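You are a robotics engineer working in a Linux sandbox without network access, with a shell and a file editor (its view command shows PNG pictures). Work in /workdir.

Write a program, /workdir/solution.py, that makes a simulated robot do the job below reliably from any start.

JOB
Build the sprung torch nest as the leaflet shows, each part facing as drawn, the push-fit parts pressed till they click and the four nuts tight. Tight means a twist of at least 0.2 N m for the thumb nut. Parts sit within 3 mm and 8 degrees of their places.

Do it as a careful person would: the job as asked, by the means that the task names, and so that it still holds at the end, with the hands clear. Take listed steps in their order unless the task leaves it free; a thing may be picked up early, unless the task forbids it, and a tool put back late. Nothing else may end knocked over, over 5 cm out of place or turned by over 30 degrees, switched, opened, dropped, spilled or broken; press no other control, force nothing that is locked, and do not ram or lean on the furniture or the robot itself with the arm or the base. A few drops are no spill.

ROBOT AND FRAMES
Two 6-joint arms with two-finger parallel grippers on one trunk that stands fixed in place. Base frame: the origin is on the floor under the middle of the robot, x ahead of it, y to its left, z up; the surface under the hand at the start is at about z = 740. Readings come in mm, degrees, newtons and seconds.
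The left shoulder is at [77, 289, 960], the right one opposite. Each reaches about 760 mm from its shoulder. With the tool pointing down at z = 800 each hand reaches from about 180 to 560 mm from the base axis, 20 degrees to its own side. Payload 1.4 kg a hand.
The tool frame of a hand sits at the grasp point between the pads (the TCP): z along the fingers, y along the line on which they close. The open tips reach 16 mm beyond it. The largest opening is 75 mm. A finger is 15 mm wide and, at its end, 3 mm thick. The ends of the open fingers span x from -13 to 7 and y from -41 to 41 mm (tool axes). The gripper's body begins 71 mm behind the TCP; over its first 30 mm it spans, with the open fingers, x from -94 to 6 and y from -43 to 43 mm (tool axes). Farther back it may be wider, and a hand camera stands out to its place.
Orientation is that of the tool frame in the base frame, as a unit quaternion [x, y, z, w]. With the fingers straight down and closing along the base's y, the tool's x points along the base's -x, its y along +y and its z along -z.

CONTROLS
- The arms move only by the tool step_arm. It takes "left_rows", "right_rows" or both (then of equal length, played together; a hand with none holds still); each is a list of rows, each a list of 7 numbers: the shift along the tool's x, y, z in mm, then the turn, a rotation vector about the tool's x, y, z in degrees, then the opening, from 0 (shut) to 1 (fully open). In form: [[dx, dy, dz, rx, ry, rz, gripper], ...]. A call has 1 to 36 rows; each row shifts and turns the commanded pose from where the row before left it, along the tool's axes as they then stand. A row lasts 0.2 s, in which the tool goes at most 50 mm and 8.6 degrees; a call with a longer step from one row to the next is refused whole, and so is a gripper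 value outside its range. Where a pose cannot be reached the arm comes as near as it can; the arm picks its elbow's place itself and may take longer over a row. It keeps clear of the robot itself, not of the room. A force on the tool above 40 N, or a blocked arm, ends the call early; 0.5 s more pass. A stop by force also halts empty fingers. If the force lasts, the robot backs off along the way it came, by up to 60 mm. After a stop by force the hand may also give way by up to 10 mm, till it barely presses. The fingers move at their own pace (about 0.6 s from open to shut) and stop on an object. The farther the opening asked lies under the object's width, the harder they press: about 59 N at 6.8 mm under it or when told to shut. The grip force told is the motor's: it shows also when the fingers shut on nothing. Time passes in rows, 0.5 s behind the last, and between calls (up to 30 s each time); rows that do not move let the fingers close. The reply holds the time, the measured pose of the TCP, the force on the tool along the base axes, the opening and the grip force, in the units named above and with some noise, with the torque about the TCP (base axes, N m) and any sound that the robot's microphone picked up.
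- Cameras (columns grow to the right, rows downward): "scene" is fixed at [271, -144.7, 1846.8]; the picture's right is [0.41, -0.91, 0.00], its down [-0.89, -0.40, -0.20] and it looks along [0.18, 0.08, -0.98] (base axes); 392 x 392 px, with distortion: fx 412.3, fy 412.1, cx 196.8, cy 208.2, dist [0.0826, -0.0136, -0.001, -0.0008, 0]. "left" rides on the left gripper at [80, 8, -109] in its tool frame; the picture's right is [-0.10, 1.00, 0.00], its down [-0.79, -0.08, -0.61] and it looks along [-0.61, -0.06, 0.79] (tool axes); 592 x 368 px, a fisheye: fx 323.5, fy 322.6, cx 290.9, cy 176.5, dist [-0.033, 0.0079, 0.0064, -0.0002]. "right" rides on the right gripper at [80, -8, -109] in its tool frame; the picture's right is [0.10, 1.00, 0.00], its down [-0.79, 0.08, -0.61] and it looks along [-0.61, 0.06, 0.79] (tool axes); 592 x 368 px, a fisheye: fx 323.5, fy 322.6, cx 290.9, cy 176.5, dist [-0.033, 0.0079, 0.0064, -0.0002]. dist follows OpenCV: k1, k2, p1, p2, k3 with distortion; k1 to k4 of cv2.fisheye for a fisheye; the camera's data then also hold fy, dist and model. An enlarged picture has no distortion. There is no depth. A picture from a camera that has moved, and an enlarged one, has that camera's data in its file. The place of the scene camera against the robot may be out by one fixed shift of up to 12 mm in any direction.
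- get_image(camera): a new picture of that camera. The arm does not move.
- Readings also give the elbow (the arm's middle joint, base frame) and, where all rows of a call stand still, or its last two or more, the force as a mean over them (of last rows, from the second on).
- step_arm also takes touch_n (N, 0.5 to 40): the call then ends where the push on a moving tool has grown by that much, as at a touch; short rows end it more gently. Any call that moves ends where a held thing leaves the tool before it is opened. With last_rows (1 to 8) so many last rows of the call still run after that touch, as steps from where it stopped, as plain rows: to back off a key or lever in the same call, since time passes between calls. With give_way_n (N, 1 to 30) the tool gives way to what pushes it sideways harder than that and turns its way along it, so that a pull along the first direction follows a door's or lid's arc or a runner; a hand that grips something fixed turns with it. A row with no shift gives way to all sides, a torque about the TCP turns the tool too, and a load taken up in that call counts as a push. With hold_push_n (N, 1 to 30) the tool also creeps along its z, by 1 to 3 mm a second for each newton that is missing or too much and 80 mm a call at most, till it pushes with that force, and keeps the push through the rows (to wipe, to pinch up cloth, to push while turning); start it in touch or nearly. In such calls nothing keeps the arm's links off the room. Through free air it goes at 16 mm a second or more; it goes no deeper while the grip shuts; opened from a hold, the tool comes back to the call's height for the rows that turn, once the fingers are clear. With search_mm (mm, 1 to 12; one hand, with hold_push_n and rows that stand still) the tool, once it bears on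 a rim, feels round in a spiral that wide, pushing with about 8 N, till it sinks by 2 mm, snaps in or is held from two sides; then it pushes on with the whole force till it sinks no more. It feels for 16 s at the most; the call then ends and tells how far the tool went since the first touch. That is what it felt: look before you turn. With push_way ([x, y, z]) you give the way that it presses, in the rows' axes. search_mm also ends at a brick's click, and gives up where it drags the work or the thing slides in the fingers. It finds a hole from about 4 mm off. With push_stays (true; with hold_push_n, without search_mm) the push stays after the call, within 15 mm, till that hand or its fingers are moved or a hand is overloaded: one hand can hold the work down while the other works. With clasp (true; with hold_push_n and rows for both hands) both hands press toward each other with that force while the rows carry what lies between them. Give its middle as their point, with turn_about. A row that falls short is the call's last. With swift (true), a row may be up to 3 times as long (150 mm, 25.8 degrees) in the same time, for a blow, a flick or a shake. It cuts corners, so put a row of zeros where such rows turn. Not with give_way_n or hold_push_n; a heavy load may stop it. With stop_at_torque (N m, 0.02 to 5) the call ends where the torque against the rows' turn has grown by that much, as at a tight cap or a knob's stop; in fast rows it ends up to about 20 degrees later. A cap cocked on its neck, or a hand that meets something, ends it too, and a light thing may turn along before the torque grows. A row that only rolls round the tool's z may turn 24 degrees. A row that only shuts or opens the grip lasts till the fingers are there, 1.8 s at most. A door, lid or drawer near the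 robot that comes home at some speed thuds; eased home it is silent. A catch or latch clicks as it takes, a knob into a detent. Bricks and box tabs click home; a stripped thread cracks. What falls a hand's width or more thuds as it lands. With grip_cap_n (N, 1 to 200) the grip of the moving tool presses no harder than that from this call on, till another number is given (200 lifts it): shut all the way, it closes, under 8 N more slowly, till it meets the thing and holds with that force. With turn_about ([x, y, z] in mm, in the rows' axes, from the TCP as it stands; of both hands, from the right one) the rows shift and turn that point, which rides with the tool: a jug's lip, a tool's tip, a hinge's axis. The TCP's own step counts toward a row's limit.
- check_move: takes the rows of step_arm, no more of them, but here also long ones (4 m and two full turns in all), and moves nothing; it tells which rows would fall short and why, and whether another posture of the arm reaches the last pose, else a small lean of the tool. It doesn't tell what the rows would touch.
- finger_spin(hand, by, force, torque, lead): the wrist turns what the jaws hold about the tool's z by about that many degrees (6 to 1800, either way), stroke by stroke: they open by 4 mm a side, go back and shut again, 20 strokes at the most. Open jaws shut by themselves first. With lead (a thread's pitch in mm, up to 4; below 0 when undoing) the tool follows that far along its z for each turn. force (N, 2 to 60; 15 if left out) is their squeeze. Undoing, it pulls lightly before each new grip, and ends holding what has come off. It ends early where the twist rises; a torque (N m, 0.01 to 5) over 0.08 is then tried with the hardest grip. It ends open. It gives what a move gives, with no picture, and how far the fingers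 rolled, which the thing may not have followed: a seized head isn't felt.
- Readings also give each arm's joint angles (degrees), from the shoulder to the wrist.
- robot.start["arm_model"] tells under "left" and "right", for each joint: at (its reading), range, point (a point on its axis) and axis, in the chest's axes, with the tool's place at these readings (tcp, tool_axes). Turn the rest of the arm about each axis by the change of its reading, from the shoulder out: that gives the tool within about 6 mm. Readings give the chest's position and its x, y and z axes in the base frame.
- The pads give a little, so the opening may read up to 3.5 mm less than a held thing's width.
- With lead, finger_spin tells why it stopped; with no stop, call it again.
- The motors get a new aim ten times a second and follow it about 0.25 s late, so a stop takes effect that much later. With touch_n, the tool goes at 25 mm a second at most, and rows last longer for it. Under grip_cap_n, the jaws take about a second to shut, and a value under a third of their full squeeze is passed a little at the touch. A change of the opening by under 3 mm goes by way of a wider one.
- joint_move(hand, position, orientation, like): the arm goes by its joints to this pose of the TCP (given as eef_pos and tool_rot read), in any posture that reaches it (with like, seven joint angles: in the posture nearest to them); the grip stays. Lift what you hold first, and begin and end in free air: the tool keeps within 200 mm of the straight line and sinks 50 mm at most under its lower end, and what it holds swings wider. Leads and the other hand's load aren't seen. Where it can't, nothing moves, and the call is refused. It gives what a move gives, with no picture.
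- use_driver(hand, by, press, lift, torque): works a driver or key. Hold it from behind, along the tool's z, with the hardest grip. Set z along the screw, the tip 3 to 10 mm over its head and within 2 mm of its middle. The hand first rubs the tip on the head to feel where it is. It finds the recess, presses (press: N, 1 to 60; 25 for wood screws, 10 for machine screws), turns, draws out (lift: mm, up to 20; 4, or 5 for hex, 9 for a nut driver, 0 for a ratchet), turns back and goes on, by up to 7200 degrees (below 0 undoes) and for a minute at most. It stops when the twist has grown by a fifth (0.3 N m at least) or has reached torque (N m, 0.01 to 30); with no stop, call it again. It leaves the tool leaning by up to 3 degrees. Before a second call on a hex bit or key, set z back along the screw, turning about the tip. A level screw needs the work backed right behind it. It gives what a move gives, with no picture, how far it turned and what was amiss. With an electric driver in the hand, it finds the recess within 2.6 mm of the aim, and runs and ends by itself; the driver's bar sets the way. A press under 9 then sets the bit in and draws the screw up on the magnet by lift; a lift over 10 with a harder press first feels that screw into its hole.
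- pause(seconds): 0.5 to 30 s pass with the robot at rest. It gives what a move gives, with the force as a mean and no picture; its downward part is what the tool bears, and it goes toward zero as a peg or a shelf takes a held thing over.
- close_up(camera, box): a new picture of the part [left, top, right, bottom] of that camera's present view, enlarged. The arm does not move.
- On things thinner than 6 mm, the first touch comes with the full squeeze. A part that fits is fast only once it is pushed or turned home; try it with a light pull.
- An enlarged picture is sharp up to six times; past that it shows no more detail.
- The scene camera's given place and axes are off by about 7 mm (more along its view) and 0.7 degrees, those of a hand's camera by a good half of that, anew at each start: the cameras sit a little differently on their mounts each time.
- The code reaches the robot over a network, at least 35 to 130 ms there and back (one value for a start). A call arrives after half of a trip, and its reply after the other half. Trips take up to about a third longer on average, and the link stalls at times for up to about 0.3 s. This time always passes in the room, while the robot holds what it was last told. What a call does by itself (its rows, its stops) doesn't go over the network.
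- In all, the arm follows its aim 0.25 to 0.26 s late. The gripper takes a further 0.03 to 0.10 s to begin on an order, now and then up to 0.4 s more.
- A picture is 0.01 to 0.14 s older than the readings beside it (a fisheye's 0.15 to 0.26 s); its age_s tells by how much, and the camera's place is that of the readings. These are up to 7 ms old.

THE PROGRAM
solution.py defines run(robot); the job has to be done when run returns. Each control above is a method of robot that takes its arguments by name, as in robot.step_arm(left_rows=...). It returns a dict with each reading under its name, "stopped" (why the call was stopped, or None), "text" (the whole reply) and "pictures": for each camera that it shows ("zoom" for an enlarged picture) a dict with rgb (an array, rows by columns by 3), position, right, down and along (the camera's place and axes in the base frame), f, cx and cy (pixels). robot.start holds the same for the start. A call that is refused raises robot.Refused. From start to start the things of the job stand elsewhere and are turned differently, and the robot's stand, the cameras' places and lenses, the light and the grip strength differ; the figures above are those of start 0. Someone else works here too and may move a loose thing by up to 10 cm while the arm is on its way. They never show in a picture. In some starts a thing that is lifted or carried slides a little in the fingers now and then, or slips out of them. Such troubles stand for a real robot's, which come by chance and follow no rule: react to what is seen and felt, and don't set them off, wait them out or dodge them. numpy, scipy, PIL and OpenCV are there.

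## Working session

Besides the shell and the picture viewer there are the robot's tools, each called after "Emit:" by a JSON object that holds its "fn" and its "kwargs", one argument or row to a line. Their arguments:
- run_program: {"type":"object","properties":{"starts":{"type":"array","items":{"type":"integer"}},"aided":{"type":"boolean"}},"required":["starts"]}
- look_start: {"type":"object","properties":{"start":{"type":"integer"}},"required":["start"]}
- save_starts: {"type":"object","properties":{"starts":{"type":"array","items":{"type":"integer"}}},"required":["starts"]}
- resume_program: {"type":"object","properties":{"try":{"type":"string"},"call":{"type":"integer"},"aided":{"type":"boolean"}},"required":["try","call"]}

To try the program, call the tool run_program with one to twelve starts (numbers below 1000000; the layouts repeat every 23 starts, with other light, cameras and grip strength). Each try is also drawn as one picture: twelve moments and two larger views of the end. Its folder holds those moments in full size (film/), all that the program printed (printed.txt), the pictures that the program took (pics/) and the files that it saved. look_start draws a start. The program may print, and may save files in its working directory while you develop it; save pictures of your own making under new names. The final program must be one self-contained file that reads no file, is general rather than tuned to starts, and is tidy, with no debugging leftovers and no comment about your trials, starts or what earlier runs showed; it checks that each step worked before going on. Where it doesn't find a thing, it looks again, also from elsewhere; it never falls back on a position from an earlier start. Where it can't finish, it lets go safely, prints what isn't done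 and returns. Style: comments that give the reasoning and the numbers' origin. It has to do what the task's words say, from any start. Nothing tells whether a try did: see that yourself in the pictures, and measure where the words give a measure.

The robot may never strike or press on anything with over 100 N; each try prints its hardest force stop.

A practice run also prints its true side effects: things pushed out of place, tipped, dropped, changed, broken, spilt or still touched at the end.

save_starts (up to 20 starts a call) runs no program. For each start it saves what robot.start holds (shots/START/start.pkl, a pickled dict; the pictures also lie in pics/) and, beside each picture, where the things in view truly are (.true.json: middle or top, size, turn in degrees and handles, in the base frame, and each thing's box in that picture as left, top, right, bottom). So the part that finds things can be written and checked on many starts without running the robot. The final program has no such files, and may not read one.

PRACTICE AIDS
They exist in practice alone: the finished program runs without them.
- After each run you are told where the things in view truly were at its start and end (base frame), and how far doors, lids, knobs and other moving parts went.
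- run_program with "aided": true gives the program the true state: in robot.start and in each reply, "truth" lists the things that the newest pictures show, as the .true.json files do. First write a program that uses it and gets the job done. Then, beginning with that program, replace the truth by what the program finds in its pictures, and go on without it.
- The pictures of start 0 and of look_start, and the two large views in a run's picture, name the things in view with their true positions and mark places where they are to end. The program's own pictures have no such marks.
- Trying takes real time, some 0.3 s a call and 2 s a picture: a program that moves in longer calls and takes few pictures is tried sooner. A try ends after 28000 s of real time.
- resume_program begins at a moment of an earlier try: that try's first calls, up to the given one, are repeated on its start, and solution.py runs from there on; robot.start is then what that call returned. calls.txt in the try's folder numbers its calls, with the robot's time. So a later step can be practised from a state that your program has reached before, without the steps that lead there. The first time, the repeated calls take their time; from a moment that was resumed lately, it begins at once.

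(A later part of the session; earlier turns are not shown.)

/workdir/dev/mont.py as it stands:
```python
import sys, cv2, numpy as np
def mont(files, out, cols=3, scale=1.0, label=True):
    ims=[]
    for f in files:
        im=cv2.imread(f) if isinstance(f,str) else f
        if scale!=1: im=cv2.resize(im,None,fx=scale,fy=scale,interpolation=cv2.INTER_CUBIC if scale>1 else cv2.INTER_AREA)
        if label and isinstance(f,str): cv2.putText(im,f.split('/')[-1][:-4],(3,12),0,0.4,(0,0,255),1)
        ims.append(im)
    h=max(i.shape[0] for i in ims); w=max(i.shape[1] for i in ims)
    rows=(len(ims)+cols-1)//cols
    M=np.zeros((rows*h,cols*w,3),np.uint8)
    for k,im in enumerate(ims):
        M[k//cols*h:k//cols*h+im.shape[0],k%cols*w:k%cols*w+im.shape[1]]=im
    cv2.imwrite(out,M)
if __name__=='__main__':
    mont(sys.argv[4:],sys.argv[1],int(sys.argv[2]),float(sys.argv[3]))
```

```bash
cd /workdir; cp -r src src_bak8; cat src/60_world.py
```

```text
# ---------------------------------------------------------------- the bench, and plans to move things on it

class Thing:
    """A part. Its pose T is in the room's frame while it is loose, and in the base's once it is fitted."""

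    def __init__(self, kind, T, fitted=False):
        self.kind, self.T, self.fitted = kind, T, fitted
        self.looked_at = False          # till then its place is rough and its facing unknown
        self.lead = 0.0                 # by how much the pictures so far prefer this facing to the opposite one
        self.home = False               # fitted and checked
        self.clicked = self.retaken = False
        self.put_by = self.staged = 0   # how often it was moved out of the way, and put down to be taken anew

    def free(self):
        """Whether any heading will do for a grasp, as far as is known."""
        return not (self.kind.faced and self.looked_at)


class Leg:
    """One carry: the arm, its grasp (by tilt and heading), the play between pads and part on the approach, the turn
    that the closing fingers give the part, and the part's pose at the end, in the base's frame if this is the last."""

    def __init__(self, kind, arm, t, h, play, skew, end, last):
        self.arm, self.grasp, self.skew, self.end, self.last = arm, kind.grasps[t, h], skew, end, last
        self.width = kind.widths[h] if np.isfinite(kind.widths[h]) else np.nanmax(kind.widths)
        self.opening = min(arm.FULL, self.width + 2 * play)
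        self.leeway = kind.leeway[0] if last else math.inf, 1 if FETCH[t] else kind.leeway[1]

    def above(self, thing, up, back):
        """The tool's pose so far above the grasp, and so far back toward the camera's side."""
        T = thing.T @ pose(yaw=self.skew) @ self.grasp
        return shifted(T, up * UP + back * unit(T[:3, 0] * [1, 1, 0]))


def parking(side):
    """High beside the shoulder, where a resting hand is out of the other's way."""
    return pose((300, 270 if side == "left" else -270, 990), attitude(0, 8))


def excess(x, scale):
    return (np.maximum(x, 0) / scale) ** 2


class Bench:
    PLAY_OPEN, PLAY_RELEASE = 6.0, 3.5      # mm between a pad and the part, before a grasp and after it
    PLAY_TURN = 8.0                         # the same while the open hand swings back round a nut
    SPOTS = np.array([(x, y, TABLE) for x in range(300, 580, 25) for y in range(-350, 351, 25)], float)
    HOVER = 22.0                            # mm above a grasp from where the part is looked at

    def __init__(self, arms, belief):
        self.arms, self.belief = arms, belief
        self.things = []
        self.nest, self.members = BASE, []      # the shape that the cameras look for, and the parts that are in it
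        self.fence = None
        self.shunned = []               # the arms and tool poses that have led to trouble with the present part
        self.haul = None                # once planned, a list of the base's one move, or of none
        self.sorted_out = False         # whether the loose things are known to be in nobody's way

    def where(self, thing):
        return self.belief.base() @ thing.T if thing.fitted else thing.T

    def loose(self, kind):
        return [t for t in self.things if t.kind is kind and not t.fitted]

    def seated(self, kind, seat):
        return next((t for t in self.things if t.kind is kind and t.fitted and norm(t.T[:2, 3] - seat[:2, 3]) < 9), None)

    def settle(self, thing):
        """Notes that a part is home. Once four bushes have centred the plate, all such parts
        but the springs, which sit loosely, add their edges to the nest's shape."""
        thing.home = True
        if sum(t.home and t.kind is BUSH for t in self.things) == 4:
            self.nest, self.members = base_shape(), [t for t in self.things if t.home and t.kind not in (RED, BLUE)]
            for member in self.members:
                self.nest.join(member.kind.shape, member.T[:3, 3])

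    def standing(self, skip=None):
        """Shape and pose of everything on the bench."""
        return [(self.nest, self.belief.base())] + [(t.kind.shape, self.where(t)) for t in self.things if t is not skip and t not in self.members]

    def fence_in(self):
        """Walls and other people's things lie outside the outline of the kit and the shoulders."""
        P = [arm.links.foot[:2] for arm in self.arms]
        for shape, T in [(BASE, self.belief.base())] + [(t.kind.shape, self.where(t)) for t in self.things]:
            P += list(apply(T, np.vstack(shape.skins)[::5])[:, :2])
        self.fence = ConvexHull(np.array(P)).equations.astype(np.float32)

    def beyond(self, P):
        return (P[..., :2] @ self.fence[:, :2].T + self.fence[:, 2]).max(-1)

    def outreach(self, P):
        """How far points lie from the nearer shoulder, seen from above."""
        return np.min([np.linalg.norm((P - arm.links.foot)[..., :2], axis=-1) for arm in self.arms], 0)

    def gaps(self, P, skip=None, far=30.0):
        """Each point's distance from the bench and from what stands on it, up to far. Things count as
        solid down to the bench, so the way straight up from a free place is free too."""
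        flat = P.reshape(-1, 3)
        gap = np.minimum(flat[:, 2] - TABLE, far)
        for shape, T in self.standing(skip):
            prisms = np.array(shape.prisms)
            extent = (np.hypot(np.abs(prisms[:, 0]) + prisms[:, 2], np.abs(prisms[:, 1]) + prisms[:, 3]) + prisms[:, 4]).max() + far
            near = np.flatnonzero(flat[:, 2] < T[2, 3] + prisms[:, 5].max() + far)
            near = near[(np.abs(flat[near, :2] - T[:2, 3]) < extent).all(1)]
            X, Y, Z = apply(inv(T), flat[near]).T
            for x, y, hx, hy, r, top in prisms:
                aside = np.hypot(np.maximum(np.abs(X - x) - hx, 0), np.maximum(np.abs(Y - y) - hy, 0)) - r
                gap[near] = np.minimum(gap[near], np.hypot(np.maximum(aside, 0), np.maximum(Z - top, 0)))
        return gap.reshape(P.shape[:-1])

    def strain(self, arm, poses):
        """A cost for each tool pose from the arm's posture alone; infinite where it can't be taken."""
        q = arm.joints(poses)
        room, angles = Links.room(q), np.degrees(q)
        # A straight elbow places poorly, and the calibration holds best with the wrist near its middle.
        cost = 1.5 * excess(12 - room, 12) + 3 * excess(50 - angles[..., 2], 40) + excess(20 - angles[..., 2], 3)
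        cost += excess(np.abs(angles[..., 4]), 70) + excess(np.abs(angles[..., 5]), 150)
        for other, T in self.shunned:
            alike = (poses[..., :3, :3] * T[:3, :3]).sum((-1, -2)) > 1 + 2 * math.cos(math.radians(20))
            cost += 3 * (other is arm) * alike * (np.linalg.norm(poses[..., :2, 3] - T[:2, 3], axis=-1) < 40)
        # The TCP, the camera, the gripper's body and the wrist keep off the resting hand and off the trunk,
        # whose upper front corner and clearances are those at which check_move finds the robot's body in the way.
        other, spare = parking("right" if arm.side == "left" else "left")[:2, 3], np.inf
        for point, clearance in (((0, 0, 0, 1), 65), ((88, 0, -118, 1), 55), ((-44, 0, -100, 1), 105), ((-44, 0, -240, 1), 105)):
            p = poses @ np.array(point)
            trunk = np.linalg.norm(np.maximum(np.abs(p[..., :3]) - [140, 160, 850], 0), axis=-1) - clearance
            spare = np.minimum(np.minimum(spare, trunk), np.minimum(p[..., 0] - 178, np.linalg.norm(p[..., :2] - other, axis=-1) - 170))
        return np.where(np.minimum(room, spare) > 0, cost + excess(20 - spare, 10), np.inf)

    def crowding(self, arm, poses, opening, skip):
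        """A cost for each of a list of tool poses from how near the hand comes to things."""
        points = hand_points(opening, arm.side)
        P = points @ poses[:, :3, :3].transpose(0, 2, 1).astype(np.float32) + poses[:, None, :3, 3].astype(np.float32)
        # The fingertips are placed to a millimetre or two, the rest of the hand is known less well.
        need = np.minimum(10, 0.06 * np.linalg.norm(points - PINCH, axis=1))
        gaps = self.gaps(P, skip, 18)
        spare = (gaps - need).min(1)
        outside = self.beyond(P[:, ::7]).max(1)
        cost = 2 * excess(7 - spare, 7) + 4 * excess(-spare, 2) + np.clip((outside + 10) / 12, 0, 2) + excess(outside - 15, 12)
        for tube in (t for t in self.loose(TUBE) if t is not skip):     # it is tall enough to hide the fingers from the camera
            X, Y, Z, _ = np.moveaxis(inv(tube.T) @ poses @ np.linspace((*PINCH, 1), (80, 0, -109, 1), 7).T, 1, 0)
            cost += 3 * ((np.hypot(X, Y) < TUBE.radius + 8) & (Z < TUBE_TOP)).any(1)
        return np.where((gaps - 0.3 * need).min(1) > 0, cost, np.inf)

    def options(self, kind, T, rise, wanted=True, play=None, skip=None):
        """The cost of every wanted grasp [arm, tilt, heading] of a part at T, from which the hand also has
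        to rise by so much. With play, the hand's room among the things counts too."""
        poses = T @ kind.grasps
        high = poses.copy()
        high[..., 2, 3] += rise
        cost = np.array([np.maximum(self.strain(arm, poses), self.strain(arm, high)) for arm in self.arms])
        cost = np.where(wanted, cost + (excess(TILTS - 25, 30) + excess(10 - TILTS, 20))[:, None] + FETCH, np.inf)
        widths = np.where(np.isnan(kind.widths), np.nanmin(kind.widths), kind.widths)
        for (arm, own), width in itertools.product(zip(self.arms, cost), np.unique(widths) if play else ()):
            pick = np.isfinite(own) & (widths == width)
            if pick.any():
                own[pick] += self.crowding(arm, poses[pick], min(arm.FULL, width + 2 * play), skip)
        return cost

    def ways_to_take(self, thing):
        """The cost of every grasp of a loose thing, with the play between pads and part and the skew that it goes with.
        Where the arm can't square up to a far box, the closing fingers turn the box to suit them."""
        kind, best = thing.kind, None
        for skew in (0,) if kind is TUBE else (0, 5) if thing.free() else (0, 6, -6, 12, -12, 18, -18, 24, -24, 30, -30, 35, -35):
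            play = self.PLAY_OPEN + kind.radius * math.sin(math.radians(abs(skew))) * (kind in (SWITCH, SENSOR)) / 2
            take = self.options(kind, thing.T @ pose(yaw=skew), self.HOVER, np.isfinite(kind.widths) | thing.free(), play, thing)
            take += 0 if thing.free() else kind.unsure
            if best is None or take.min() < best[0].min() - 1:
                best = take, play, skew
            if best[0].min() < 8:
                break
        return best

    def hardship(self, thing):
        return self.ways_to_take(thing)[0].min()

    def too_far(self, thing):
        """With level jaws the camera meets the bench at a tilt of 56 degrees, which ends their reach at about 710 mm."""
        return thing.kind not in (PLATE, TUBE) and self.outreach(thing.T[:3, 3]) > 685 and self.hardship(thing) > 10

    def plan_drag(self, thing):
        """The arm, the tool's pose and the way with which a far part is best drawn nearer. Rolled on its side, the shut hand
        can lie flatter and reach farther. The lower finger's sloping back hooks the part's far edge; friction alone won't do."""
        kind, P, best = thing.kind, thing.T[:3, 3], (np.inf, None)
        edges = apply(thing.T, kind.shape.edges[:, :3]) - P
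        for arm, heading in itertools.product(self.arms, range(-70, 71, 10)):
            ahead, along, steps = pose(yaw=heading)[:3, 0], thing.T[:3, 0], np.arange(0, 51, 5)
            out = along * np.sign(along @ ahead) if kind is SWITCH else ahead       # pulled broadside, the narrow switch topples
            free = np.minimum.accumulate(self.elbow_room(P - np.outer(steps, out), thing, fenced=False)[1:]) > kind.radius + 10
            way, under = -steps[free.sum()] * out, edges[edges @ ahead < (0 if kind is RING else math.inf)]
            for tilt, side in itertools.product((50, 55, 60, 63, 66, 68), (1, -1)) if -way @ ahead > 12 and out @ ahead > 0.6 else ():
                # The finger's back slopes by 10 degrees and is 4 mm thick 8 mm from its tip.
                hook = under[(under @ (UP + ahead * math.tan(math.radians(80 - tilt)))).argmax()]
                R = attitude(heading, tilt) @ turn(UP * side * math.pi / 2)
                T = pose(P + hook - R @ [0, -4 * side, 8], R)
                poses = np.array([shifted(T, step) for step in (UP * self.HOVER, *np.linspace(0 * way, way, 7))])
                cost = self.strain(arm, poses).max() + self.outreach(P + way) / 8 + tilt / 10
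                if cost < best[0] and (cost := cost + self.crowding(arm, poses, 0, thing).max()) < best[0]:
                    best = cost, (arm, T, way)
        if best[1] is None:
            raise Trouble(f"the {kind.name} lies out of reach")
        return best[1]

    def haul_way(self):
        """How the bare base had better be moved, or None: a far post may leave no reach to swing
        round its nut. The way stays well within the 50 mm that a thing may be out of place."""
        def awkward(way):
            moved = self.holding([Thing(kind, seat, True) for kind in (PLATE, BUSH, NUT) for seat in kind.seats])
            moved.belief = copy.deepcopy(self.belief)
            moved.belief.x[48:50] += way[:2]
            nuts = sorted(moved.things[-4:], key=lambda nut: self.outreach(moved.where(nut)[:3, 3]))
            return max(moved.plan_strokes(nut)[0] for nut in nuts[2:])
        if self.haul is None and not any(t.fitted for t in self.things):
            ways = [38 * pose(yaw=a)[:3, 0] for a in range(135, 226, 15)] if awkward(0 * UP) > 13 else []
            self.haul = sorted(ways, key=lambda way: awkward(way) + len(self.in_path(way)))[:1]
        return self.haul[0] if self.haul else None

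    def in_path(self, way):
        """The loose things that the base would come near to on this way."""
        def gap(thing):
            X, Y, _ = apply(inv(shifted(self.belief.base(), way)) @ thing.T, thing.kind.shape.edges[:, :3]).T
            return np.maximum(np.abs(X) - 110, np.abs(Y) - 52).min()
        return [t for t in self.things if gap(t) < 15]

    def effort(self, leg, thing):
        """The cost of this one grasp, where the thing now stands."""
        T = leg.above(thing, 0, 0)[None]
        return (self.strain(leg.arm, T) + self.crowding(leg.arm, T, leg.opening, thing))[0]

    def plan(self, thing, seat, hovering=None):
        """The next carry that brings a loose thing to its seat: straight there if one grasp suits both ends well,
        else to a free spot where it can be taken anew, turned or by the other arm. With no seat, it is put by for later."""
        kind, free, (take, play, skew) = thing.kind, thing.free(), self.ways_to_take(thing)
        take += [[[2 * (hovering not in (None, arm))]] for arm in self.arms]      # the other arm would have to look anew
        if seat is None:
            cost, choice = self.stage(thing, take)
        else:
            give = self.options(kind, self.belief.base() @ seat, kind.depth + 15, (np.isfinite(kind.widths) | free) & ~FETCH, self.PLAY_RELEASE, thing)
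            give += excess(TILTS - 30, 6)[:, None]      # a flat hand sees the seat edge on and misjudges how far it is
            direct = take + (give.min(2, keepdims=True) if free else give)
            a, t, h = np.unravel_index(direct.argmin(), direct.shape)
            twist = HEADINGS[give[a, t].argmin()] - HEADINGS[h] if free else 0
            cost, choice = direct.min(), (a, t, h, seat @ pose(yaw=twist), True)
            detour = 3 * 2 ** thing.staged      # another grasp costs time and is one more chance of a slip
            if cost > take.min() + give.min() + detour:
                staged, first = self.stage(thing, take, give + kind.unsure)
                if staged + detour < cost:
                    cost, choice = staged, first
        if not np.isfinite(cost):
            raise Trouble(f"no hand can bring the {kind.name} to its place")
        a, t, h, end, last = choice
        return Leg(kind, self.arms[a], t, h, play, skew, end, last)

    def stage(self, thing, take, give=None):
        """The best carry to a free spot, with the cost of this carry and of the next. A part that is put by
        has to be in reach beside the finished nest, and leaves the middle of the bench free."""
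        kind, free, put_by = thing.kind, thing.free(), give is None
        give = np.where(np.isfinite(kind.widths) & ~FETCH, kind.unsure, np.inf) + np.zeros(take.shape) if put_by else give
        ends = [c.min(2, keepdims=True) + 0 * HEADINGS if free else c for c in (take, give)]

        def both_legs(there):
            return (ends[0] + there).min() + (ends[1] + there).min()

        spots = []
        for p, room in zip(self.SPOTS, self.elbow_room(self.SPOTS, thing)):
            if room > min(kind.radius, 50) + 12 and np.isfinite(take.min()):
                there = self.options(kind, pose(p), self.HOVER)
                cramped = excess(kind.radius + 60 + put_by * kind.height / 2 - room, 40) + norm(p - thing.T[:3, 3]) / 1000
                cramped += put_by * (excess(200 - abs(p[1]), 140) + excess(230 - norm(p - self.belief.base()[:3, 3]), 30))
                spots += [(both_legs(np.roll(there, -k, 2)) + cramped, cramped, p, k) for k in range(1 if free else len(HEADINGS))]
        best, tried = (np.inf, None), 0
        for rough, cramped, p, k in sorted(spots, key=lambda s: s[0]):
            if rough >= best[0] or tried >= (25 if best[1] else 150):
                break
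            T = pose(p, yaw=HEADINGS[k])
            if self.elbow_room(apply(T, kind.shape.edges[::12, :3]), thing).min() < 12:
                continue
            tried += 1
            there = self.options(kind, T, self.HOVER, np.isfinite(ends).any(0), self.PLAY_OPEN, thing)
            if both_legs(there) + cramped < best[0]:
                a, t, h = np.unravel_index((ends[0] + there).argmin(), there.shape)
                first = take[a, t].argmin() if free else h
                best = both_legs(there) + cramped, (a, t, first, T @ pose(yaw=HEADINGS[h] - HEADINGS[first]), False)
        return best

    def holding(self, things):
        """The same bench with these things on it instead."""
        other = copy.copy(self)
        other.things, other.nest, other.members = things, BASE, []
        return other

    def in_the_way(self):
        """A loose thing that had better be put by now, or None: the nest would wall it in
        before its turn comes, or it stands where the hand must go to take another."""
        loose = [t for t in self.things if not t.fitted]
        for thing in [] if self.sorted_out else loose:
            step = LEAFLET.index(thing.kind)
            built = [Thing(kind, seat, True) for kind in LEAFLET[:step + (len(thing.kind.seats) > 1)] for seat in kind.seats]
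            # The survey's places may be 10 mm off, so the part is taken to stand that much nearer to the nest.
            nearer = Thing(thing.kind, shifted(thing.T, 10 * unit((self.belief.base() - thing.T)[:3, 3])))
            later = self.holding(built + [t for t in loose if t is not thing and LEAFLET.index(t.kind) >= step]).hardship(nearer)
            if later > 3:
                ways = [(0 if self.too_far(thing) else self.hardship(thing), thing)]
                for other in loose:
                    if other.kind is not PLATE and 0 < norm((other.T - thing.T)[:3, 3]) < 220 and ways[0][0] > 6:
                        ways.append((2 + max(self.hardship(other), self.holding([t for t in self.things if t is not other]).hardship(thing)), other))
                cost, mover = min(ways, key=lambda way: way[0])
                log('  way', thing.kind.name, thing.T[:2, 3], round(later, 1), round(ways[0][0], 1), mover.kind.name, round(cost, 1))  #D
                if cost + 2 < later and mover.put_by < 4:
                    mover.put_by += 1
                    return mover
        self.sorted_out = True
        return None

    def easiest(self, kind, seat):
        """The loose part of a kind that is best fetched for this seat, 100 mm of way counting as one point.
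        One that is stuck on the seat comes first."""
        def cost(thing):
            way = norm((thing.T - self.belief.base() @ seat)[:2, 3])
            return -1 if way < 15 else min(self.hardship(thing), 99) + way / 100
        if not self.loose(kind):
            raise Missing(f"no {kind.name} is to be seen")
        return min(self.loose(kind), key=cost)

    def refuge(self, arm, thing, grip):
        """A free spot where the arm can set down the thing that it holds so."""
        ends = np.array([pose(p, yaw=yaw) for p in self.SPOTS[self.elbow_room(self.SPOTS, thing) > thing.kind.radius + 12] for yaw in HEADINGS])
        if len(ends):
            tools = ends @ inv(grip)
            cost = self.strain(arm, tools) + np.linalg.norm(tools[:, :3, 3] - arm.tool()[:3, 3], axis=1) / 300
            good = np.argsort(cost)[:150]
            cost = cost[good] + self.crowding(arm, tools[good], arm.width + 2 * self.PLAY_OPEN, thing)
            if np.isfinite(cost.min()):
                return ends[good[cost.argmin()]]
        raise Trouble(f"there is no room to put down the {thing.kind.name}")

    def plan_strokes(self, nut):
        """The cost, the arm, the tilt and the headings, running clockwise, of the best stroke to turn a nut with."""
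        top = self.where(nut)
        cost = np.maximum(*(self.options(NUT, shifted(top, -UP * down), 25, ~FETCH, self.PLAY_TURN, nut) for down in (0, 10)))
        best = (np.inf, None, None, None)
        for n in range(4, 16):
            windows = np.array([np.roll(cost, -k, 2) for k in range(n)])
            # Short strokes mean many new grips.
            score = windows.mean(0) + 0.3 * windows.max(0) + 50 / (n - 1)
            if score.min() < best[0]:
                a, t, h = np.unravel_index(score.argmin(), score.shape)
                best = score.min(), self.arms[a], TILTS[t], HEADINGS[h] + np.linspace(10 * (n - 1), 0, 1 + math.ceil(10 * (n - 1) / 7.5))
        return best

    def viewpoints(self, P):
        """Arms and tool poses, best first, that look at a point from above with the fingers well short of it."""
        turns = np.array([pose(R=attitude(h, t)) for h in HEADINGS for t in TILTS[:8]])
        found = []
        for arm, distance in itertools.product(self.arms, (240, 290, 350)):
            poses, mount = turns.copy(), arm.mount()
            poses[:, :3, 3] = P - turns[:, :3, :3] @ (mount[:3, 3] + distance * mount[:3, 2])
            cost = self.strain(arm, poses) + distance / 60 + 2 * excess(turns[:, 2, 2] + 0.97, 0.1)
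            good = np.argsort(cost)[:12]
            cost = cost[good] + self.crowding(arm, poses[good], arm.FULL, None)
            found += [(c, arm, T) for c, T in zip(cost, poses[good]) if np.isfinite(c)]
        views = []
        for _, arm, T in sorted(found, key=lambda view: view[0]):
            if all(norm(T[:3, 3] - other[:3, 3]) > 70 for _, other in views):
                views.append((arm, T))
        return views

    def elbow_room(self, P, skip, fenced=True):
        """How far each point lies, seen from above, from the other things and inside the fence."""
        room = 15 - self.beyond(P) if fenced else np.inf
        for shape, T in self.standing(skip):
            X, Y, _ = apply(inv(T), P).T
            for x, y, hx, hy, r, _ in shape.prisms:
                room = np.minimum(room, np.hypot(np.maximum(np.abs(X - x) - hx, 0), np.maximum(np.abs(Y - y) - hy, 0)) - r)
        return room

    def route(self, arm, goal, opening, held=None, grip=None):
        """Joints, one set a row, that take the hand up, across at the lowest clear height and down to goal,
        and the row from which on the fingers are free to change to this opening."""
        widths = [arm.width] if held else np.linspace(arm.width, opening, 1 + int(abs(opening - arm.width) / 8 + 0.8))
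        points = np.vstack([hand_points(width, arm.side) for width in widths])
        if held:
            r, steps = held.kind.radius, np.linspace(-1, 1, 3 + int(held.kind.radius / 5))
            disc = [(r * x, r * y, z) for x in steps for y in steps for z in (0, held.kind.height) if math.hypot(x, y) <= 1]
            points = np.vstack([points, apply(grip, disc)])
        start, last = arm.tool(), arm.joints(goal[None])[0]
        if Links.room(last) < -2:
            raise Trouble(f"a pose is out of the {arm.side} arm's reach")
        for z in np.arange(min(start[2, 3], goal[2, 3]), TABLE + 330, 15):
            tops = [shifted(T, UP * max(0, z - T[2, 3])) for T in (start, goal)]
            a, b = Links.confine(arm.joints(np.array(tops)))
            way = max(norm(tops[1][:3, 3] - tops[0][:3, 3]), 330 * np.abs(b - a).max())
            poses = np.array([arm.tool(q) for q in np.linspace(a, b, 2 + int(way / 12))])
            # The arm cuts corners and sags on the way: it needs up to 20 mm more room between the ends.
            ends = np.minimum(np.arange(len(poses)), np.arange(len(poses))[::-1])
            if self.fence is None or (self.gaps(np.array([apply(T, points) for T in poses]), held).min(1) >= np.minimum(20, 4 + 5 * ends)).all():
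                break
        up = arm.line(tops[0], 18) if tops[0][2, 3] > start[2, 3] + 1 else np.zeros((0, 6))
        down = arm.line(goal, 18, tops[1]) if tops[1][2, 3] > goal[2, 3] + 1 else last[None]
        s = np.linspace(0, 1, 3 + max(len(widths), int(way / (18 if arm.weight else 32))))[1:, None]
        return np.vstack([up, a + (b - a) * (s + s * s * (3 - 2 * s)) / 2, down]), len(up) + 2 * bool(len(up))
```

```bash
cd /workdir; cat src/25_parts.py src/50_arm.py src/90_run.py; cat dev/full.py dev/build.py
```

```text
# ---------------------------------------------------------------- the kit

# Sizes in mm, measured on enlarged pictures of the parts. A part's frame lies in the middle of its
# underside, with the nest's axes: x to the right as seen from the front label, y to the back.
DECK, POST_TOP, PIN_TOP, POCKET_TOP = 17.7, 78.0, 29.7, 24.65
POSTS, PINS = rect(86, 34), [(-52, 0), (52, 0)]
SPRING_LENGTH, PLATE_THICKNESS, TUBE_TOP = 30.0, 8.0, 112.0
PLATE_WEIGHT = 4.3                  # N: 160 cubic cm of aluminium; the other parts weigh too little to matter


def socket(s, hx, hy, floor, top):
    """Adds a bright oblong wall that stands on a dark floor."""
    s.block(-hx, hx, -hy, hy, floor, top).loop(rect(hx, hy), top, weight=1.5)
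    for x, y in rect(hx, hy):
        s.line((x, y, floor), (x, y, top))
    return s.loop(rect(hx, hy), floor, tone=1, inward=(0, 0, 1))


def base_shape():
    outline = rect(109.7, 51.7)             # 220 by 104 with rounded edges, on feet
    s = Shape().block(-109.7, 109.7, -51.7, 51.7, 1.7, DECK - 0.4).loop(outline, DECK - 0.4, trim=3)
    s.loop(outline, 1.7, tone=-1, inward=(0, 0, 1), trim=3, weight=0.5)
    for x, y in outline:
        s.line((x, y, 1.7), (x, y, DECK), trim=2, weight=0.5)
    for x, y in POSTS:                      # the thread begins at 59.5
        s.drum(4, DECK, 60, x, y).drum(3.85, 60, POST_TOP - 2.5, x, y, weight=0.5).circle(2.96, POST_TOP, x, y, weight=3)
        s.circle(4, DECK, x, y).circle(3.9, 59.5, x, y, weight=2)
    for x, y in PINS:
        s.drum(3, DECK, PIN_TOP - 1.2, x, y).circle(2.2, PIN_TOP, x, y).circle(3, DECK, x, y)
    return socket(s, 17.27, 10.32, DECK, POCKET_TOP)


def plate_shape():
    t = PLATE_THICKNESS
    s = Shape().block(-100, -22, -48, 48, 0, t).block(22, 100, -48, 48, 0, t).block(-22, 22, -26, 26, 0, t)
    half = [(-100, -48), (-22, -48), (-22, -26), (22, -26), (22, -48), (100, -48)]
    rim = half + [(-x, -y) for x, y in half]
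    s.loop(rim, t, trim=3, weight=0.7).loop(rim, 0, trim=3, weight=0.5)
    for x, y in POSTS:
        s.circle(6.3, t, x, y, weight=0.5)
    for x, r, top in ((-52, 16.64, 21), (52, 22.45, 15.05)):
        s.drum(r, t, top - 1.6, x).circle(r - 0.8, top, x, tone=1).circle(r, t, x, tone=1)
    return socket(s, 16.8, 23.35, t, 13.95)


def switch_shape():
    s = Shape().casing(14, 7, 18).roller(3.12, 11, 26, -3, 3, weight=2)
    return s.block(-14, 9, -2.5, 2.5, 21.5, 22.6).loop(rect(11.5, 2.5, -2.5), 22.6)


def sensor_shape():
    return Shape().casing(13.5, 20.3, 16.8).roller(4.8, 0, 11.5, -28.7, -20.3).circle(1.87, 17.6, -8.95, -15.2, weight=2)


def buffer_shape():
    return Shape().drum(9, 0.6, 23.8).circle(8, 25, weight=0.7).circle(9, 1).circle(3.2, 25, weight=2)


def spring_shape():
    s = Shape().drum(9.5, 0, SPRING_LENGTH, weight=0.3).circle(9.5, 0.3)
    return s.circle(9.45, SPRING_LENGTH).circle(4.8, SPRING_LENGTH, weight=2)


def bush_shape():
    s = Shape().drum(11, 8, 15.2).drum(5.95, 1.2, 8, weight=0.5)
    return s.circle(10.5, 16).circle(11, 8).circle(4.22, 15.55).circle(4.8, 0, weight=0.5)


def nut_shape():
    s = Shape().drum(13.2, 6, 14.3).drum(8, 0.3, 5.4)
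    return s.circle(12.46, 15).circle(12.9, 5.4).circle(8, 0).circle(4.36, 15, weight=2)


def ring_shape():
    return Shape().sleeve(22.6, 28, 18).circle(28, 18).circle(28, 0).circle(24.47, 18).circle(22.8, 1.4, weight=0.5)


def tube_shape():
    return Shape().sleeve(17.6, 20.9, TUBE_TOP, weight=0.5).circle(20.9, TUBE_TOP).circle(20.9, 0).circle(17.6, TUBE_TOP)


# The first eleven tilts suit any carry. The others go with a grasp high up on the part, which only
# fetches it from far out or from behind the nest, where a degree decides whether the camera clears.
TILTS = np.array([-10, 0, 10, 18, 25, 30, 35, 40, 45, 50, 53, 35, 38, 41, 44, 47, 50, 52, 54, 56, 60, 70, 80])
FETCH = np.arange(len(TILTS))[:, None] > 10
HEADINGS = np.arange(0, 360, 10)
PINCH = np.array([2.0, 0, 13])          # this point of the tool lies on a held part's axis


def grasp(low, heading, tilt):
    """The tool's pose in a part's frame, with the lowest corner of a fingertip at the height low."""
    R = attitude(heading, tilt)
    drop = -((np.array([[7, 0, 16], [-6.5, 0, 16]]) - PINCH) @ R.T)[:, 2].min()
    return pose(UP * (low + drop) - R @ PINCH, R)


class Kind:
    """A sort of part.
    hue: its colour's direction from the bench's in degrees (see likeness), None for white.
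    spots, level: where the leaflet puts it, in the base's frame.
    depth: how far above that level it first meets its post or socket.
    width: between the pads; one number for a round part, else two, for a grasp across its x and its y.
    lows: how far the fingertips stay above its underside, to clear the socket's rim, and when fetching.
    leeway: how much lower they may be and still clear that rim, and how much higher and still hold.
    faced: whether the leaflet says which way it faces."""

    def __init__(self, name, shape, hue, spots, level, depth, width, lows, leeway, faced=False, clicks=False):
        self.name, self.shape, self.hue, self.depth = name, shape, hue, depth
        self.leeway, self.faced, self.clicks = leeway, faced, clicks
        self.seats = [pose((x, y, level)) for x, y in spots]
        self.round = np.isscalar(width)
        self.widths = np.array([width if self.round else np.nan if h % 90 else width[int(h % 180 == 0)] for h in HEADINGS], float)
        self.unsure = np.zeros(len(HEADINGS))       # a cost for the headings of grasps that hold less well
        self.grasps = np.array([[grasp(lows[int(fetch)], h, t) for h in HEADINGS] for t, fetch in zip(TILTS, FETCH[:, 0])])
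        skin = np.vstack(shape.skins)
        self.radius, self.height = np.hypot(skin[:, 0], skin[:, 1]).max(), skin[:, 2].max()


MIDDLE, RESTING = [(0, 0)], DECK + SPRING_LENGTH
UPPER_DECK = RESTING + PLATE_THICKNESS
BASE = base_shape()
SWITCH = Kind("limit switch", switch_shape(), -155, MIDDLE, DECK, POCKET_TOP - DECK, (28, 14), (11, 12.5), (3.5, 2.5), faced=True, clicks=True)
BUFFER = Kind("stop buffer", buffer_shape(), -50, PINS, DECK, PIN_TOP - DECK, 18, (8, 17), (6, 8), clicks=True)
RED = Kind("red spring", spring_shape(), 0, [p for p in POSTS if p[0] < 0], DECK, POST_TOP - DECK, 19, (10, 22), (6, 8))
BLUE = Kind("blue spring", spring_shape(), 115, [p for p in POSTS if p[0] > 0], DECK, POST_TOP - DECK, 19, (10, 22), (6, 8))
PLATE = Kind("plate", plate_shape(), None, MIDDLE, RESTING, POST_TOP - RESTING, (33.4, 52), (8.3, 8.3), (3, 1), faced=True)
PLATE.grasps[:, HEADINGS % 180 == 0, 2, 3] -= 4            # lengthwise, the pads hold its waist and not its socket
BUSH = Kind("guide bush", bush_shape(), None, POSTS, RESTING, POST_TOP - RESTING, 22, (9.3, 10.5), (2, 1))
NUT = Kind("thumb nut", nut_shape(), -73, POSTS, POST_TOP - 6, 6, 26, (6, 9.5), (4.5, 2.5))       # as it sits before the thread takes it
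SENSOR = Kind("sensor", sensor_shape(), -83, MIDDLE, UPPER_DECK, 6, (27, 49), (10.5, 12), (4, 2), faced=True, clicks=True)
SENSOR.grasps[:, HEADINGS % 180 == 0, 1, 3] -= 4.2         # lengthwise, one pad bears on the connector's end
for box, spare in ((SWITCH, (3, 7)), (SENSOR, (7, 12))):    # to fetch a box, it does to pinch its near end
    box.grasps[..., :3, 3] += unit(box.grasps[..., :3, 0] * [1, 1, 0]) * (FETCH * np.where(HEADINGS % 180, *spare))[..., None]
SENSOR.unsure = PLATE.unsure = 3 * (HEADINGS % 180 == 0)
RING = Kind("ring", ring_shape(), 174, [(52, 0)], UPPER_DECK, 7, 56, (8, 12), (5, 4), clicks=True)
# Held at half height, the tube's foot shows in the picture.
TUBE = Kind("tube", tube_shape(), None, [(-52, 0)], UPPER_DECK, 13, 42, (52, 80), (8, 8), faced=True, clicks=True)
LEAFLET = [SWITCH, BUFFER, RED, BLUE, PLATE, BUSH, NUT, SENSOR, RING, TUBE]      # the order of its steps
POCKET = Kind("base's pocket", socket(Shape(), 17.27, 10.32, 0, 7), None, MIDDLE, DECK, 7, (34.5, 20.6), (3, 3), (3, 1))    # a handle for the base
NUT_HOME, PITCH = RESTING + 16, 1.25         # the nut ends on its bush; M8 thread
# ---------------------------------------------------------------- driving a soft arm

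class Trouble(Exception):
    """A step did not work out; the message says what was seen or felt."""


class Missing(Trouble):
    """A thing is not where it was seen."""


class Stopped(Trouble):
    """The robot ended a move early."""


def blend(A, B, s):
    """The pose at the share s of the straight way from A to B."""
    return pose(A[:3, 3] + s * (B[:3, 3] - A[:3, 3]), A[:3, :3] @ turn(s * unturn(inv(A) @ B)))


class Arm(Limb):
    """Each joint is a spring behind dry friction: it trails its command by a fixed angle in the
    way that it last moved, and bends under load. The commands make up for both."""
    DRAG = np.radians([0.25, 0.8, 0.5, 0.35, 0.3, 0.25])    # command less reading in slow free moves
    LEAST = np.radians([0.025, 0.03, 0.04, 0.06, 0.08, 0.15])   # turns that shift the tool by 0.25 mm
    JITTER = np.r_[[0.55] * 3, np.radians([0.1] * 3)]        # scatter of where a call ends
    STIFF = np.array([80e3, 80e3, 80e3, 10e3, 10e3, 10e3])  # N mm a radian, from pressing on the bench
    FINE = [1, 3, 4]                                        # shoulder and wrist; the elbow moves in jerks of 4 mm
    FULL = 75.0                                             # the largest opening

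    def __init__(self, robot, side, belief):
        super().__init__(side, robot.start, belief)
        self.robot, self.reply = robot, robot.start
        self.aim, self.way = self.q.copy(), np.zeros(6)
        self.trail = np.r_[np.zeros(6), self.DRAG]          # each joint's bias and drag, as learnt so far
        self.doubt = np.diag(np.r_[np.radians([0.15] * 6), 0.3 * self.DRAG] ** 2)
        self.opening = self.width = min(self.FULL, robot.start[side + "_gripper_width"])
        self.bend = np.zeros(6)                             # the part of the command that bears a load
        self.weight, self.burden = 0.0, np.zeros(3)         # of a heavy part, in N, and its place in the tool's frame
        self.clicked = False

    def sag(self, q):
        """How far the part in the hand bends each joint."""
        if not self.weight:
            return np.zeros(6)
        T, J = self.links.chain(q)
        return J.T @ np.r_[UP, np.cross(T[:3, :3] @ self.burden, UP)] * self.weight / self.STIFF

    def take(self, reply):
        q = self.links.solve(self.read_pose(reply))
        self.belief.fade(self, norm(q - self.q))
        self.reply, self.q, self.width = reply, q, reply[self.side + "_gripper_width"]

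    def listen(self, reply):
        """A push fit snaps as it goes home, and pops if it comes out again."""
        for line in reply["text"].splitlines():
            if line.startswith("heard:"):
                log('  ' + line)  #D
                self.clicked = ("snap" in line or "click" in line or self.clicked) and not line.endswith("pop")
        return reply

    def send(self, aims, openings, **options):
        """Plays joint commands, one a row; a step beyond a row's 50 mm or 8.6 degrees is split."""
        rows, ends = [], []
        A = self.links.chain(self.aim)[0]
        for aim, opening in zip(aims, openings):
            start, step = ends[-1] if ends else self.aim, six(inv(A) @ self.links.chain(aim)[0])
            parts = math.ceil(max(norm(step[:3]) / 46, math.degrees(norm(step[3:])) / 8, 1e-9))
            for k in range(1, parts + 1):
                ends.append(start + (aim - start) * k / parts)
                B = self.links.chain(ends[-1])[0]
                step, A = six(inv(A) @ B), B
                rows.append([*step[:3].tolist(), *np.degrees(step[3:]).tolist(), min(1.0, float(opening) / self.FULL)])
        for i in range(0, len(rows), 36):
            reply = self.robot.step_arm(**{self.side + "_rows": rows[i:i + 36]}, **options)
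            self.aim, self.opening = ends[i:i + 36][-1], rows[i:i + 36][-1][6] * self.FULL
            self.take(reply)
            self.listen(reply)
            if reply["stopped"]:
                self.aim, self.bend = self.q.copy(), np.zeros(6)
                raise Stopped(reply["stopped"])
            if "out of reach" in reply["text"]:
                # The command stays where the arm got to, which only the reading tells.
                self.aim, self.bend = self.q + self.trail[:6] + self.way * self.trail[6:], np.zeros(6)
                raise Trouble(f"the {self.side} arm fell short")

    def commands(self, path, force=(0, 0, 0), torque=(0, 0, 0), start=None):
        """Commands that lead the joints along a path, while the tool comes to exert a force and torque."""
        aims, last, aim = [], (self.q if start is None else start).copy(), self.aim - self.bend
        bend, before = self.links.chain(path[-1])[1].T @ np.r_[force, torque] / self.STIFF, self.bend - self.sag(last)
        for k, q in enumerate(path, 1):
            goes = np.abs(q - last) > self.LEAST
            self.way = np.where(goes, np.sign(q - last), self.way)
            aim = np.where(goes, q + self.trail[:6] + self.way * self.trail[6:], aim)
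            last = np.where(goes, q, last)
            aims.append(aim + self.sag(q) + before + (bend - before) * k / len(path))
        self.bend = bend + self.sag(path[-1])
        return aims

    def follow(self, path, opening=None, **load):
        """Moves through joint readings, one a row, while pressing on something."""
        aims = self.commands(path, **load)
        self.send(aims, [self.opening if opening is None else opening] * len(aims))

    def glide(self, path, opening=None, wait=0):
        """The same in free air, where the joints' trailing is learnt anew. They are left in the middle
        of their friction, so that none of them lets go later. The opening changes after wait rows."""
        before, aims = self.q, self.commands(path)
        aims += [aims[-1], aims[-1], np.where(self.way, path[-1] + self.trail[:6] + self.bend, aims[-1])]
        self.send(aims, [self.opening if opening is None or k < wait else opening for k in range(len(aims))])
        self.learn_trail(aims[-2] - self.bend, before, np.vstack([before, path])[-5:][0])
        self.way = np.zeros(6)

    def learn_trail(self, aim, before, recent):
        """A Kalman step from the joints that were sliding when the move ended."""
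        self.doubt[:6, :6] += np.diag((0.2 * self.DRAG) ** 2) * min(1, 0.1 + norm(self.q - before))
        slid = (self.q - recent) * self.way > 3 * self.LEAST
        H = np.c_[np.eye(6), np.diag(self.way)][slid]
        spread = np.linalg.pinv(self.links.chain(self.q)[1])[slid] * self.JITTER
        noise = spread @ spread.T + np.diag((0.15 * self.DRAG[slid]) ** 2)
        gain = self.doubt @ H.T @ np.linalg.inv(H @ self.doubt @ H.T + noise)
        self.trail += gain @ ((aim - self.q)[slid] - H @ self.trail)
        self.doubt -= gain @ H @ self.doubt

    def trim(self, goal, P):
        """A small, exact move toward goal, as far as it goes without the elbow. The place of the point P and
        the turn about the vertical count most: a lean of 1 degree weighs as much as 0.7 mm."""
        T, use = self.tool(), [0, 1, 3, 4, 5]
        J = np.vstack([self.rates(P), self.links.chain(self.q)[1][3:]])[:, use]
        weights = np.array([1, 1, 0.6, 40, 40, 90])
        q = self.q.copy()
        q[use] += np.linalg.lstsq(J * weights[:, None], weights * np.r_[apply(goal @ inv(T), P) - P, unturn(goal @ inv(T))], rcond=None)[0]
        self.glide(np.array([q]))

    def creep(self, turns, forces):
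        """Turns only the fine joints, from where they stand, while pressing down with these forces.
        A joint that has been still for three rows rests in the middle of its friction."""
        steps = np.zeros((len(turns), 6))
        steps[:, self.FINE] = turns
        moves = np.sign(np.diff(steps, axis=0, prepend=0))
        for k in (1, 2):
            moves[1:] = np.where(moves[1:] == 0, moves[:-1], moves[1:])
        bends = self.sag(self.q) - np.outer(forces, self.links.chain(self.q)[1][2] / self.STIFF)
        self.way, self.bend = moves[-1], bends[-1]
        self.send(self.q + steps + self.trail[:6] + moves * self.trail[6:] + bends, [self.opening] * len(steps))

    def peck(self, P, mouth, sway, force):
        """Sets the point P down just short of mouth, wipes it outward with about 1 N and a sway to
        both sides, so that it drops in where it passes the mouth, and presses it on with force."""
        rates, out = self.rates(P)[:, self.FINE], unit((P - self.links.foot) * [1, 1, 0])
        down = np.array([-1 / rates[2, 0], 0, 0])           # a millimetre of the shoulder's arc
        land = np.linalg.solve(rates, mouth - 1.5 * out - P)
        clear = min(land[0] / down[0], P[2] - mouth[2])
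        lift = max(5, 4 - clear) if clear < 2.5 else 0
        aimed, borne = land * [0, 1, 1] - lift * down, land + 4 * down
        turns = [*np.linspace(0 * down, -lift * down, 4)[[1, 2, 3, 3] if lift else []]]
        turns += [*np.linspace(-lift * down, aimed, 3)[[1, 2, 2]], *np.linspace(aimed, borne, 3 + int((borne - aimed)[0] / down[0] / 2.2))[1:]]
        k = np.arange(1, 29)[:, None]
        wipe = out * 3 * np.minimum(k / 20, 1) + np.cross(UP, out) * sway * np.sin(k * math.pi / 4) - UP * np.maximum(k / 28, (k - 18) / 2.5)
        turns += [*(borne + np.linalg.solve(rates, wipe.T).T)]
        self.creep(turns, force * np.clip(np.arange(-len(turns), 0) / 7 + 1.2, 0, 1))

    def press(self, P, force):
        """Presses the point P down, a little along the fingers, which spares the soft wrist.
        False, with nothing done, if a joint would bend by over 8 degrees: at 10 the robot calls it blocked."""
        way = unit(0.6 * self.tool()[:3, 2] - UP)
        arm = P - self.tool()[:3, 3]
        if np.abs(self.rates(P).T @ way * force / self.STIFF).max() > math.radians(8):
            return False
        self.follow([self.q] * 4, force=force * way, torque=np.cross(arm, force * way))
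        return True

    def rates(self, P):
        """How a point of the room that rides with the tool moves with each joint, mm a radian."""
        J = self.links.chain(self.q)[1]
        return J[:3] + np.cross(J[3:].T, P - self.tool()[:3, 3]).T

    def line(self, goal, pace, start=None):
        """Joints along the straight way of the tool to goal, pace mm a row."""
        start = self.tool() if start is None else start
        step = six(inv(start) @ goal)
        n = math.ceil(max(norm(step[:3]), 300 * norm(step[3:]), 1e-9) / pace)
        return Links.confine(self.joints(np.array([blend(start, goal, k / n) for k in range(1, n + 1)])))

    def miss(self, goal):
        """How far the tool is from goal, with half a finger's length of leverage on its turn."""
        step = six(inv(self.tool()) @ goal)
        return norm(step[:3]) + 30 * norm(step[3:])

    def rest(self):
        """Lets the arm settle before a look, as a picture may be a quarter of a second old."""
        self.take(self.listen(self.robot.pause(seconds=0.5)))

    def set_opening(self, opening):
        self.send([self.aim], [opening])

    def grasp(self, name, *widths):
        """Shuts the fingers on something of one of these widths; the pads give by about 1.5 mm."""
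        self.set_opening(0)
        log('  width', self.width, widths)  #D
        if np.abs(self.width + 1.5 - np.array(widths)).min() > 3.5:
            raise Missing(f"the fingers closed on {self.width:.0f} mm, not on the {name}")

    def ease(self):
        """Takes the load off the joints where they stand, so that the hand won't jump when it lets go."""
        self.bend, self.way = self.sag(self.q), np.zeros(6)
        self.send([self.q + self.trail[:6] + self.bend], [self.opening])
# ---------------------------------------------------------------- the job

def run(robot):
    job = Job(robot)
    try:
        job.eyes.survey()
        for kind in LEAFLET:
            for seat in kind.seats:
                job.install(kind, seat)
    except (Trouble, robot.Refused) as trouble:
        print(f"Cannot go on: {trouble}")
    job.recover(search=False)
    left = job.left_to_do()
    print("Not done: " + ", ".join(left) if left else "The nest is built.")
import sys; sys.path.insert(0,'/workdir/dev')
from harness import *
def run(robot):
    job=begin(robot); kind=SWITCH
    try:
        job.eyes.survey(); save(job,'survey')
        for kind,seat in todo(job):
            if os.path.exists('/workdir/abort'): break
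            job.install(kind,seat); save(job,kind.name)
    except Trouble: traceback.print_exc(file=sys.stdout)
    except Exception:
        traceback.print_exc(file=sys.stdout)
        if kind in (SWITCH,BUFFER): open('/workdir/abort','w')
    try: job.recover(False)
    except Exception: traceback.print_exc(file=sys.stdout)
    log('END',job.left_to_do())
import glob
head='''"""Builds the sprung torch nest.

The hand cameras find the kit, and edge models of the parts give their poses. The arms' readings are some
millimetres and degrees off, so the nest base, a known shape on a level bench, serves to calibrate them.
Each part is carried to its seat (by way of a free spot if it has to be turned or to change hands), measured
in the fingers against the nest, felt into its mouth and pressed home. The nuts are turned by strokes
till the twist rises. Lengths are in mm, forces in N.
"""
'''
parts=[''.join(l for l in open(f) if not l.rstrip().endswith('#D')).strip('\n') for f in sorted(glob.glob('/workdir/src/*.py'))]
open('/workdir/final.py','w').write(head+'\n\n\n'.join(parts)+'\n')
```

```bash
cd /workdir; cat dev/harness.py dev/core.py; df -h /workdir | tail -1; nproc; free -g
```

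```text
from core import *
import core,time,io,traceback
class Spy:
    def __init__(s,robot,n=0): s.r=robot; s.start=robot.start; s.n=n; s.last=robot.start; s.f=open('texts.txt','w',buffering=1)
    def __getattr__(s,k):
        def call(**a):
            s.n+=1; r=getattr(s.r,k)(**a); s.last=r; core.STATE['t']=r.get('time',core.STATE['t']); core.STATE['n']=s.n
            s.f.write('#%d %s %s\n%s\n'%(s.n,k,{x:(len(v) if x.endswith('rows') else v) for x,v in a.items()},r['text'])); return r
        return call
GLOB={id(k):('k',i) for i,k in enumerate(LEAFLET)}; GLOB.update({id(k.shape):('s',i) for i,k in enumerate(LEAFLET)}); GLOB[id(BASE)]=('b',0)
def save(job,name):
    class P(pickle.Pickler):
        def persistent_id(s,o): return ('r',0) if isinstance(o,Spy) else GLOB.get(id(o))
    with open('ck_%04d_%s.pkl'%(job.robot.n,name.replace(' ','_')),'wb') as f: P(f).dump(job)
def load(path,robot):
    class U(pickle.Unpickler):
        def persistent_load(s,p): return robot if p[0]=='r' else BASE if p[0]=='b' else LEAFLET[p[1]] if p[0]=='k' else LEAFLET[p[1]].shape
    job=U(open(path,'rb')).load(); job.bench.__dict__.setdefault('shunned',[]); job.bench.__dict__.setdefault('haul',None); job.__dict__.setdefault('heading_for',None); return job
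def begin(robot,resume=None):
    sys.stdout=open('out.txt','w',buffering=1); core.STATE['show']=True
    if resume:
        f=glob.glob('/workdir/runs/%s/ck_%04d_*.pkl'%resume)[0]; job=load(f,Spy(robot,resume[1])); fresh=Job.__new__(Job)
        b=job.bench; job.__dict__.setdefault('last_seen',None)
        if 'members' not in b.__dict__:
            b.nest,b.members=BASE,[]
            for t in b.things: t.home=t.clicked=False; t.lead=0; t.staged=0
            for t in b.things:
                if t.fitted and (t.kind is not NUT or t.tight):
                    if t.kind is NUT: t.T[2,3]=NUT_HOME
                    b.settle(t)
        return job
    return Job(Spy(robot))
def todo(job):
    for kind in LEAFLET:
        for seat in kind.seats:
            t=job.bench.seated(kind,seat)
            if t is None or not t.home: yield kind,seat
def truth(job,*names):
    r=job.robot.get_image(camera='scene')
    return [(t['name'],t['centre'],t['yaw'],t.get('tilt')) for t in r.get('truth',[]) if any(n in t['name'] for n in names)]
import glob,os,pickle,sys
_d=os.path.dirname(os.path.abspath(__file__))
for _f in sorted(glob.glob(_d+'/../src/*.py')):
    exec(compile(open(_f).read(),_f,'exec'))
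from mont import mont
np.set_printoptions(precision=2,suppress=True,linewidth=170)
def draw(view,items,scale=1,crop=None,flip=True):
    im=np.clip(view.rgb[:,:,::-1],0,255).astype(np.uint8).copy()
    if scale!=1: im=cv2.resize(im,None,fx=scale,fy=scale,interpolation=cv2.INTER_CUBIC)
    for it in items:
        sh,T=it[:2]; cover=it[2] if len(it)>2 else ()
        _,u,n,_,_=view.trace(sh,T,cover,300)
        for x,y in np.round((u+.5)*scale-.5).astype(int): im[y,x]=(255,0,255)
    return im[::-1,::-1].copy() if flip else im
import time as _time
STATE=dict(t=0,n=0,k=0,show=False,t0=_time.time())
def log(*a): print('[%d %.0fs r%.0f c%.0f]'%(STATE['n'],STATE['t'],_time.time()-STATE['t0'],_time.process_time()),*a)
def mmdeg(T): x=six(T); return np.r_[x[:3],np.degrees(x[3:])].round(1)
def describe(arm,T):
    z=T[:3,2]; y=T[:3,1]; h=math.degrees(math.atan2(-y[0],y[1])); t=math.degrees(math.atan2(z[0]*math.cos(math.radians(h))+z[1]*math.sin(math.radians(h)),-z[2]))
    return '(%.0f,%.0f) h%.0f t%.0f q%s'%(T[0,3],T[1,3],h,t,np.degrees(arm.joints(T[None])[0]).round().astype(int))
def show(name,view,items,data=None):
    if not STATE['show']: return
    os.makedirs('dbg',exist_ok=True); base='dbg/%04d_%s'%(STATE['n'],name)
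    cv2.imwrite(base+'.jpg',draw(view,items),[1,85])
    if data is not None: pickle.dump(data,open(base+'.pkl','wb'))
def spy(job,tw):
    if not STATE.get('spy') or tw<0.14: return ''
    r=job.robot.get_image(camera='scene'); 
    return [(t['centre'],t['yaw']) for t in r.get('truth',[]) if 'nut' in t['name'] and t['centre'][2]>790 or 'base' in t['name']]
/dev/vda        252G  8.8G   73G  11% /
2
               total        used        free      shared  buff/cache   available
Mem:               3           0           1           0           2           3
Swap:              0           0           0
```

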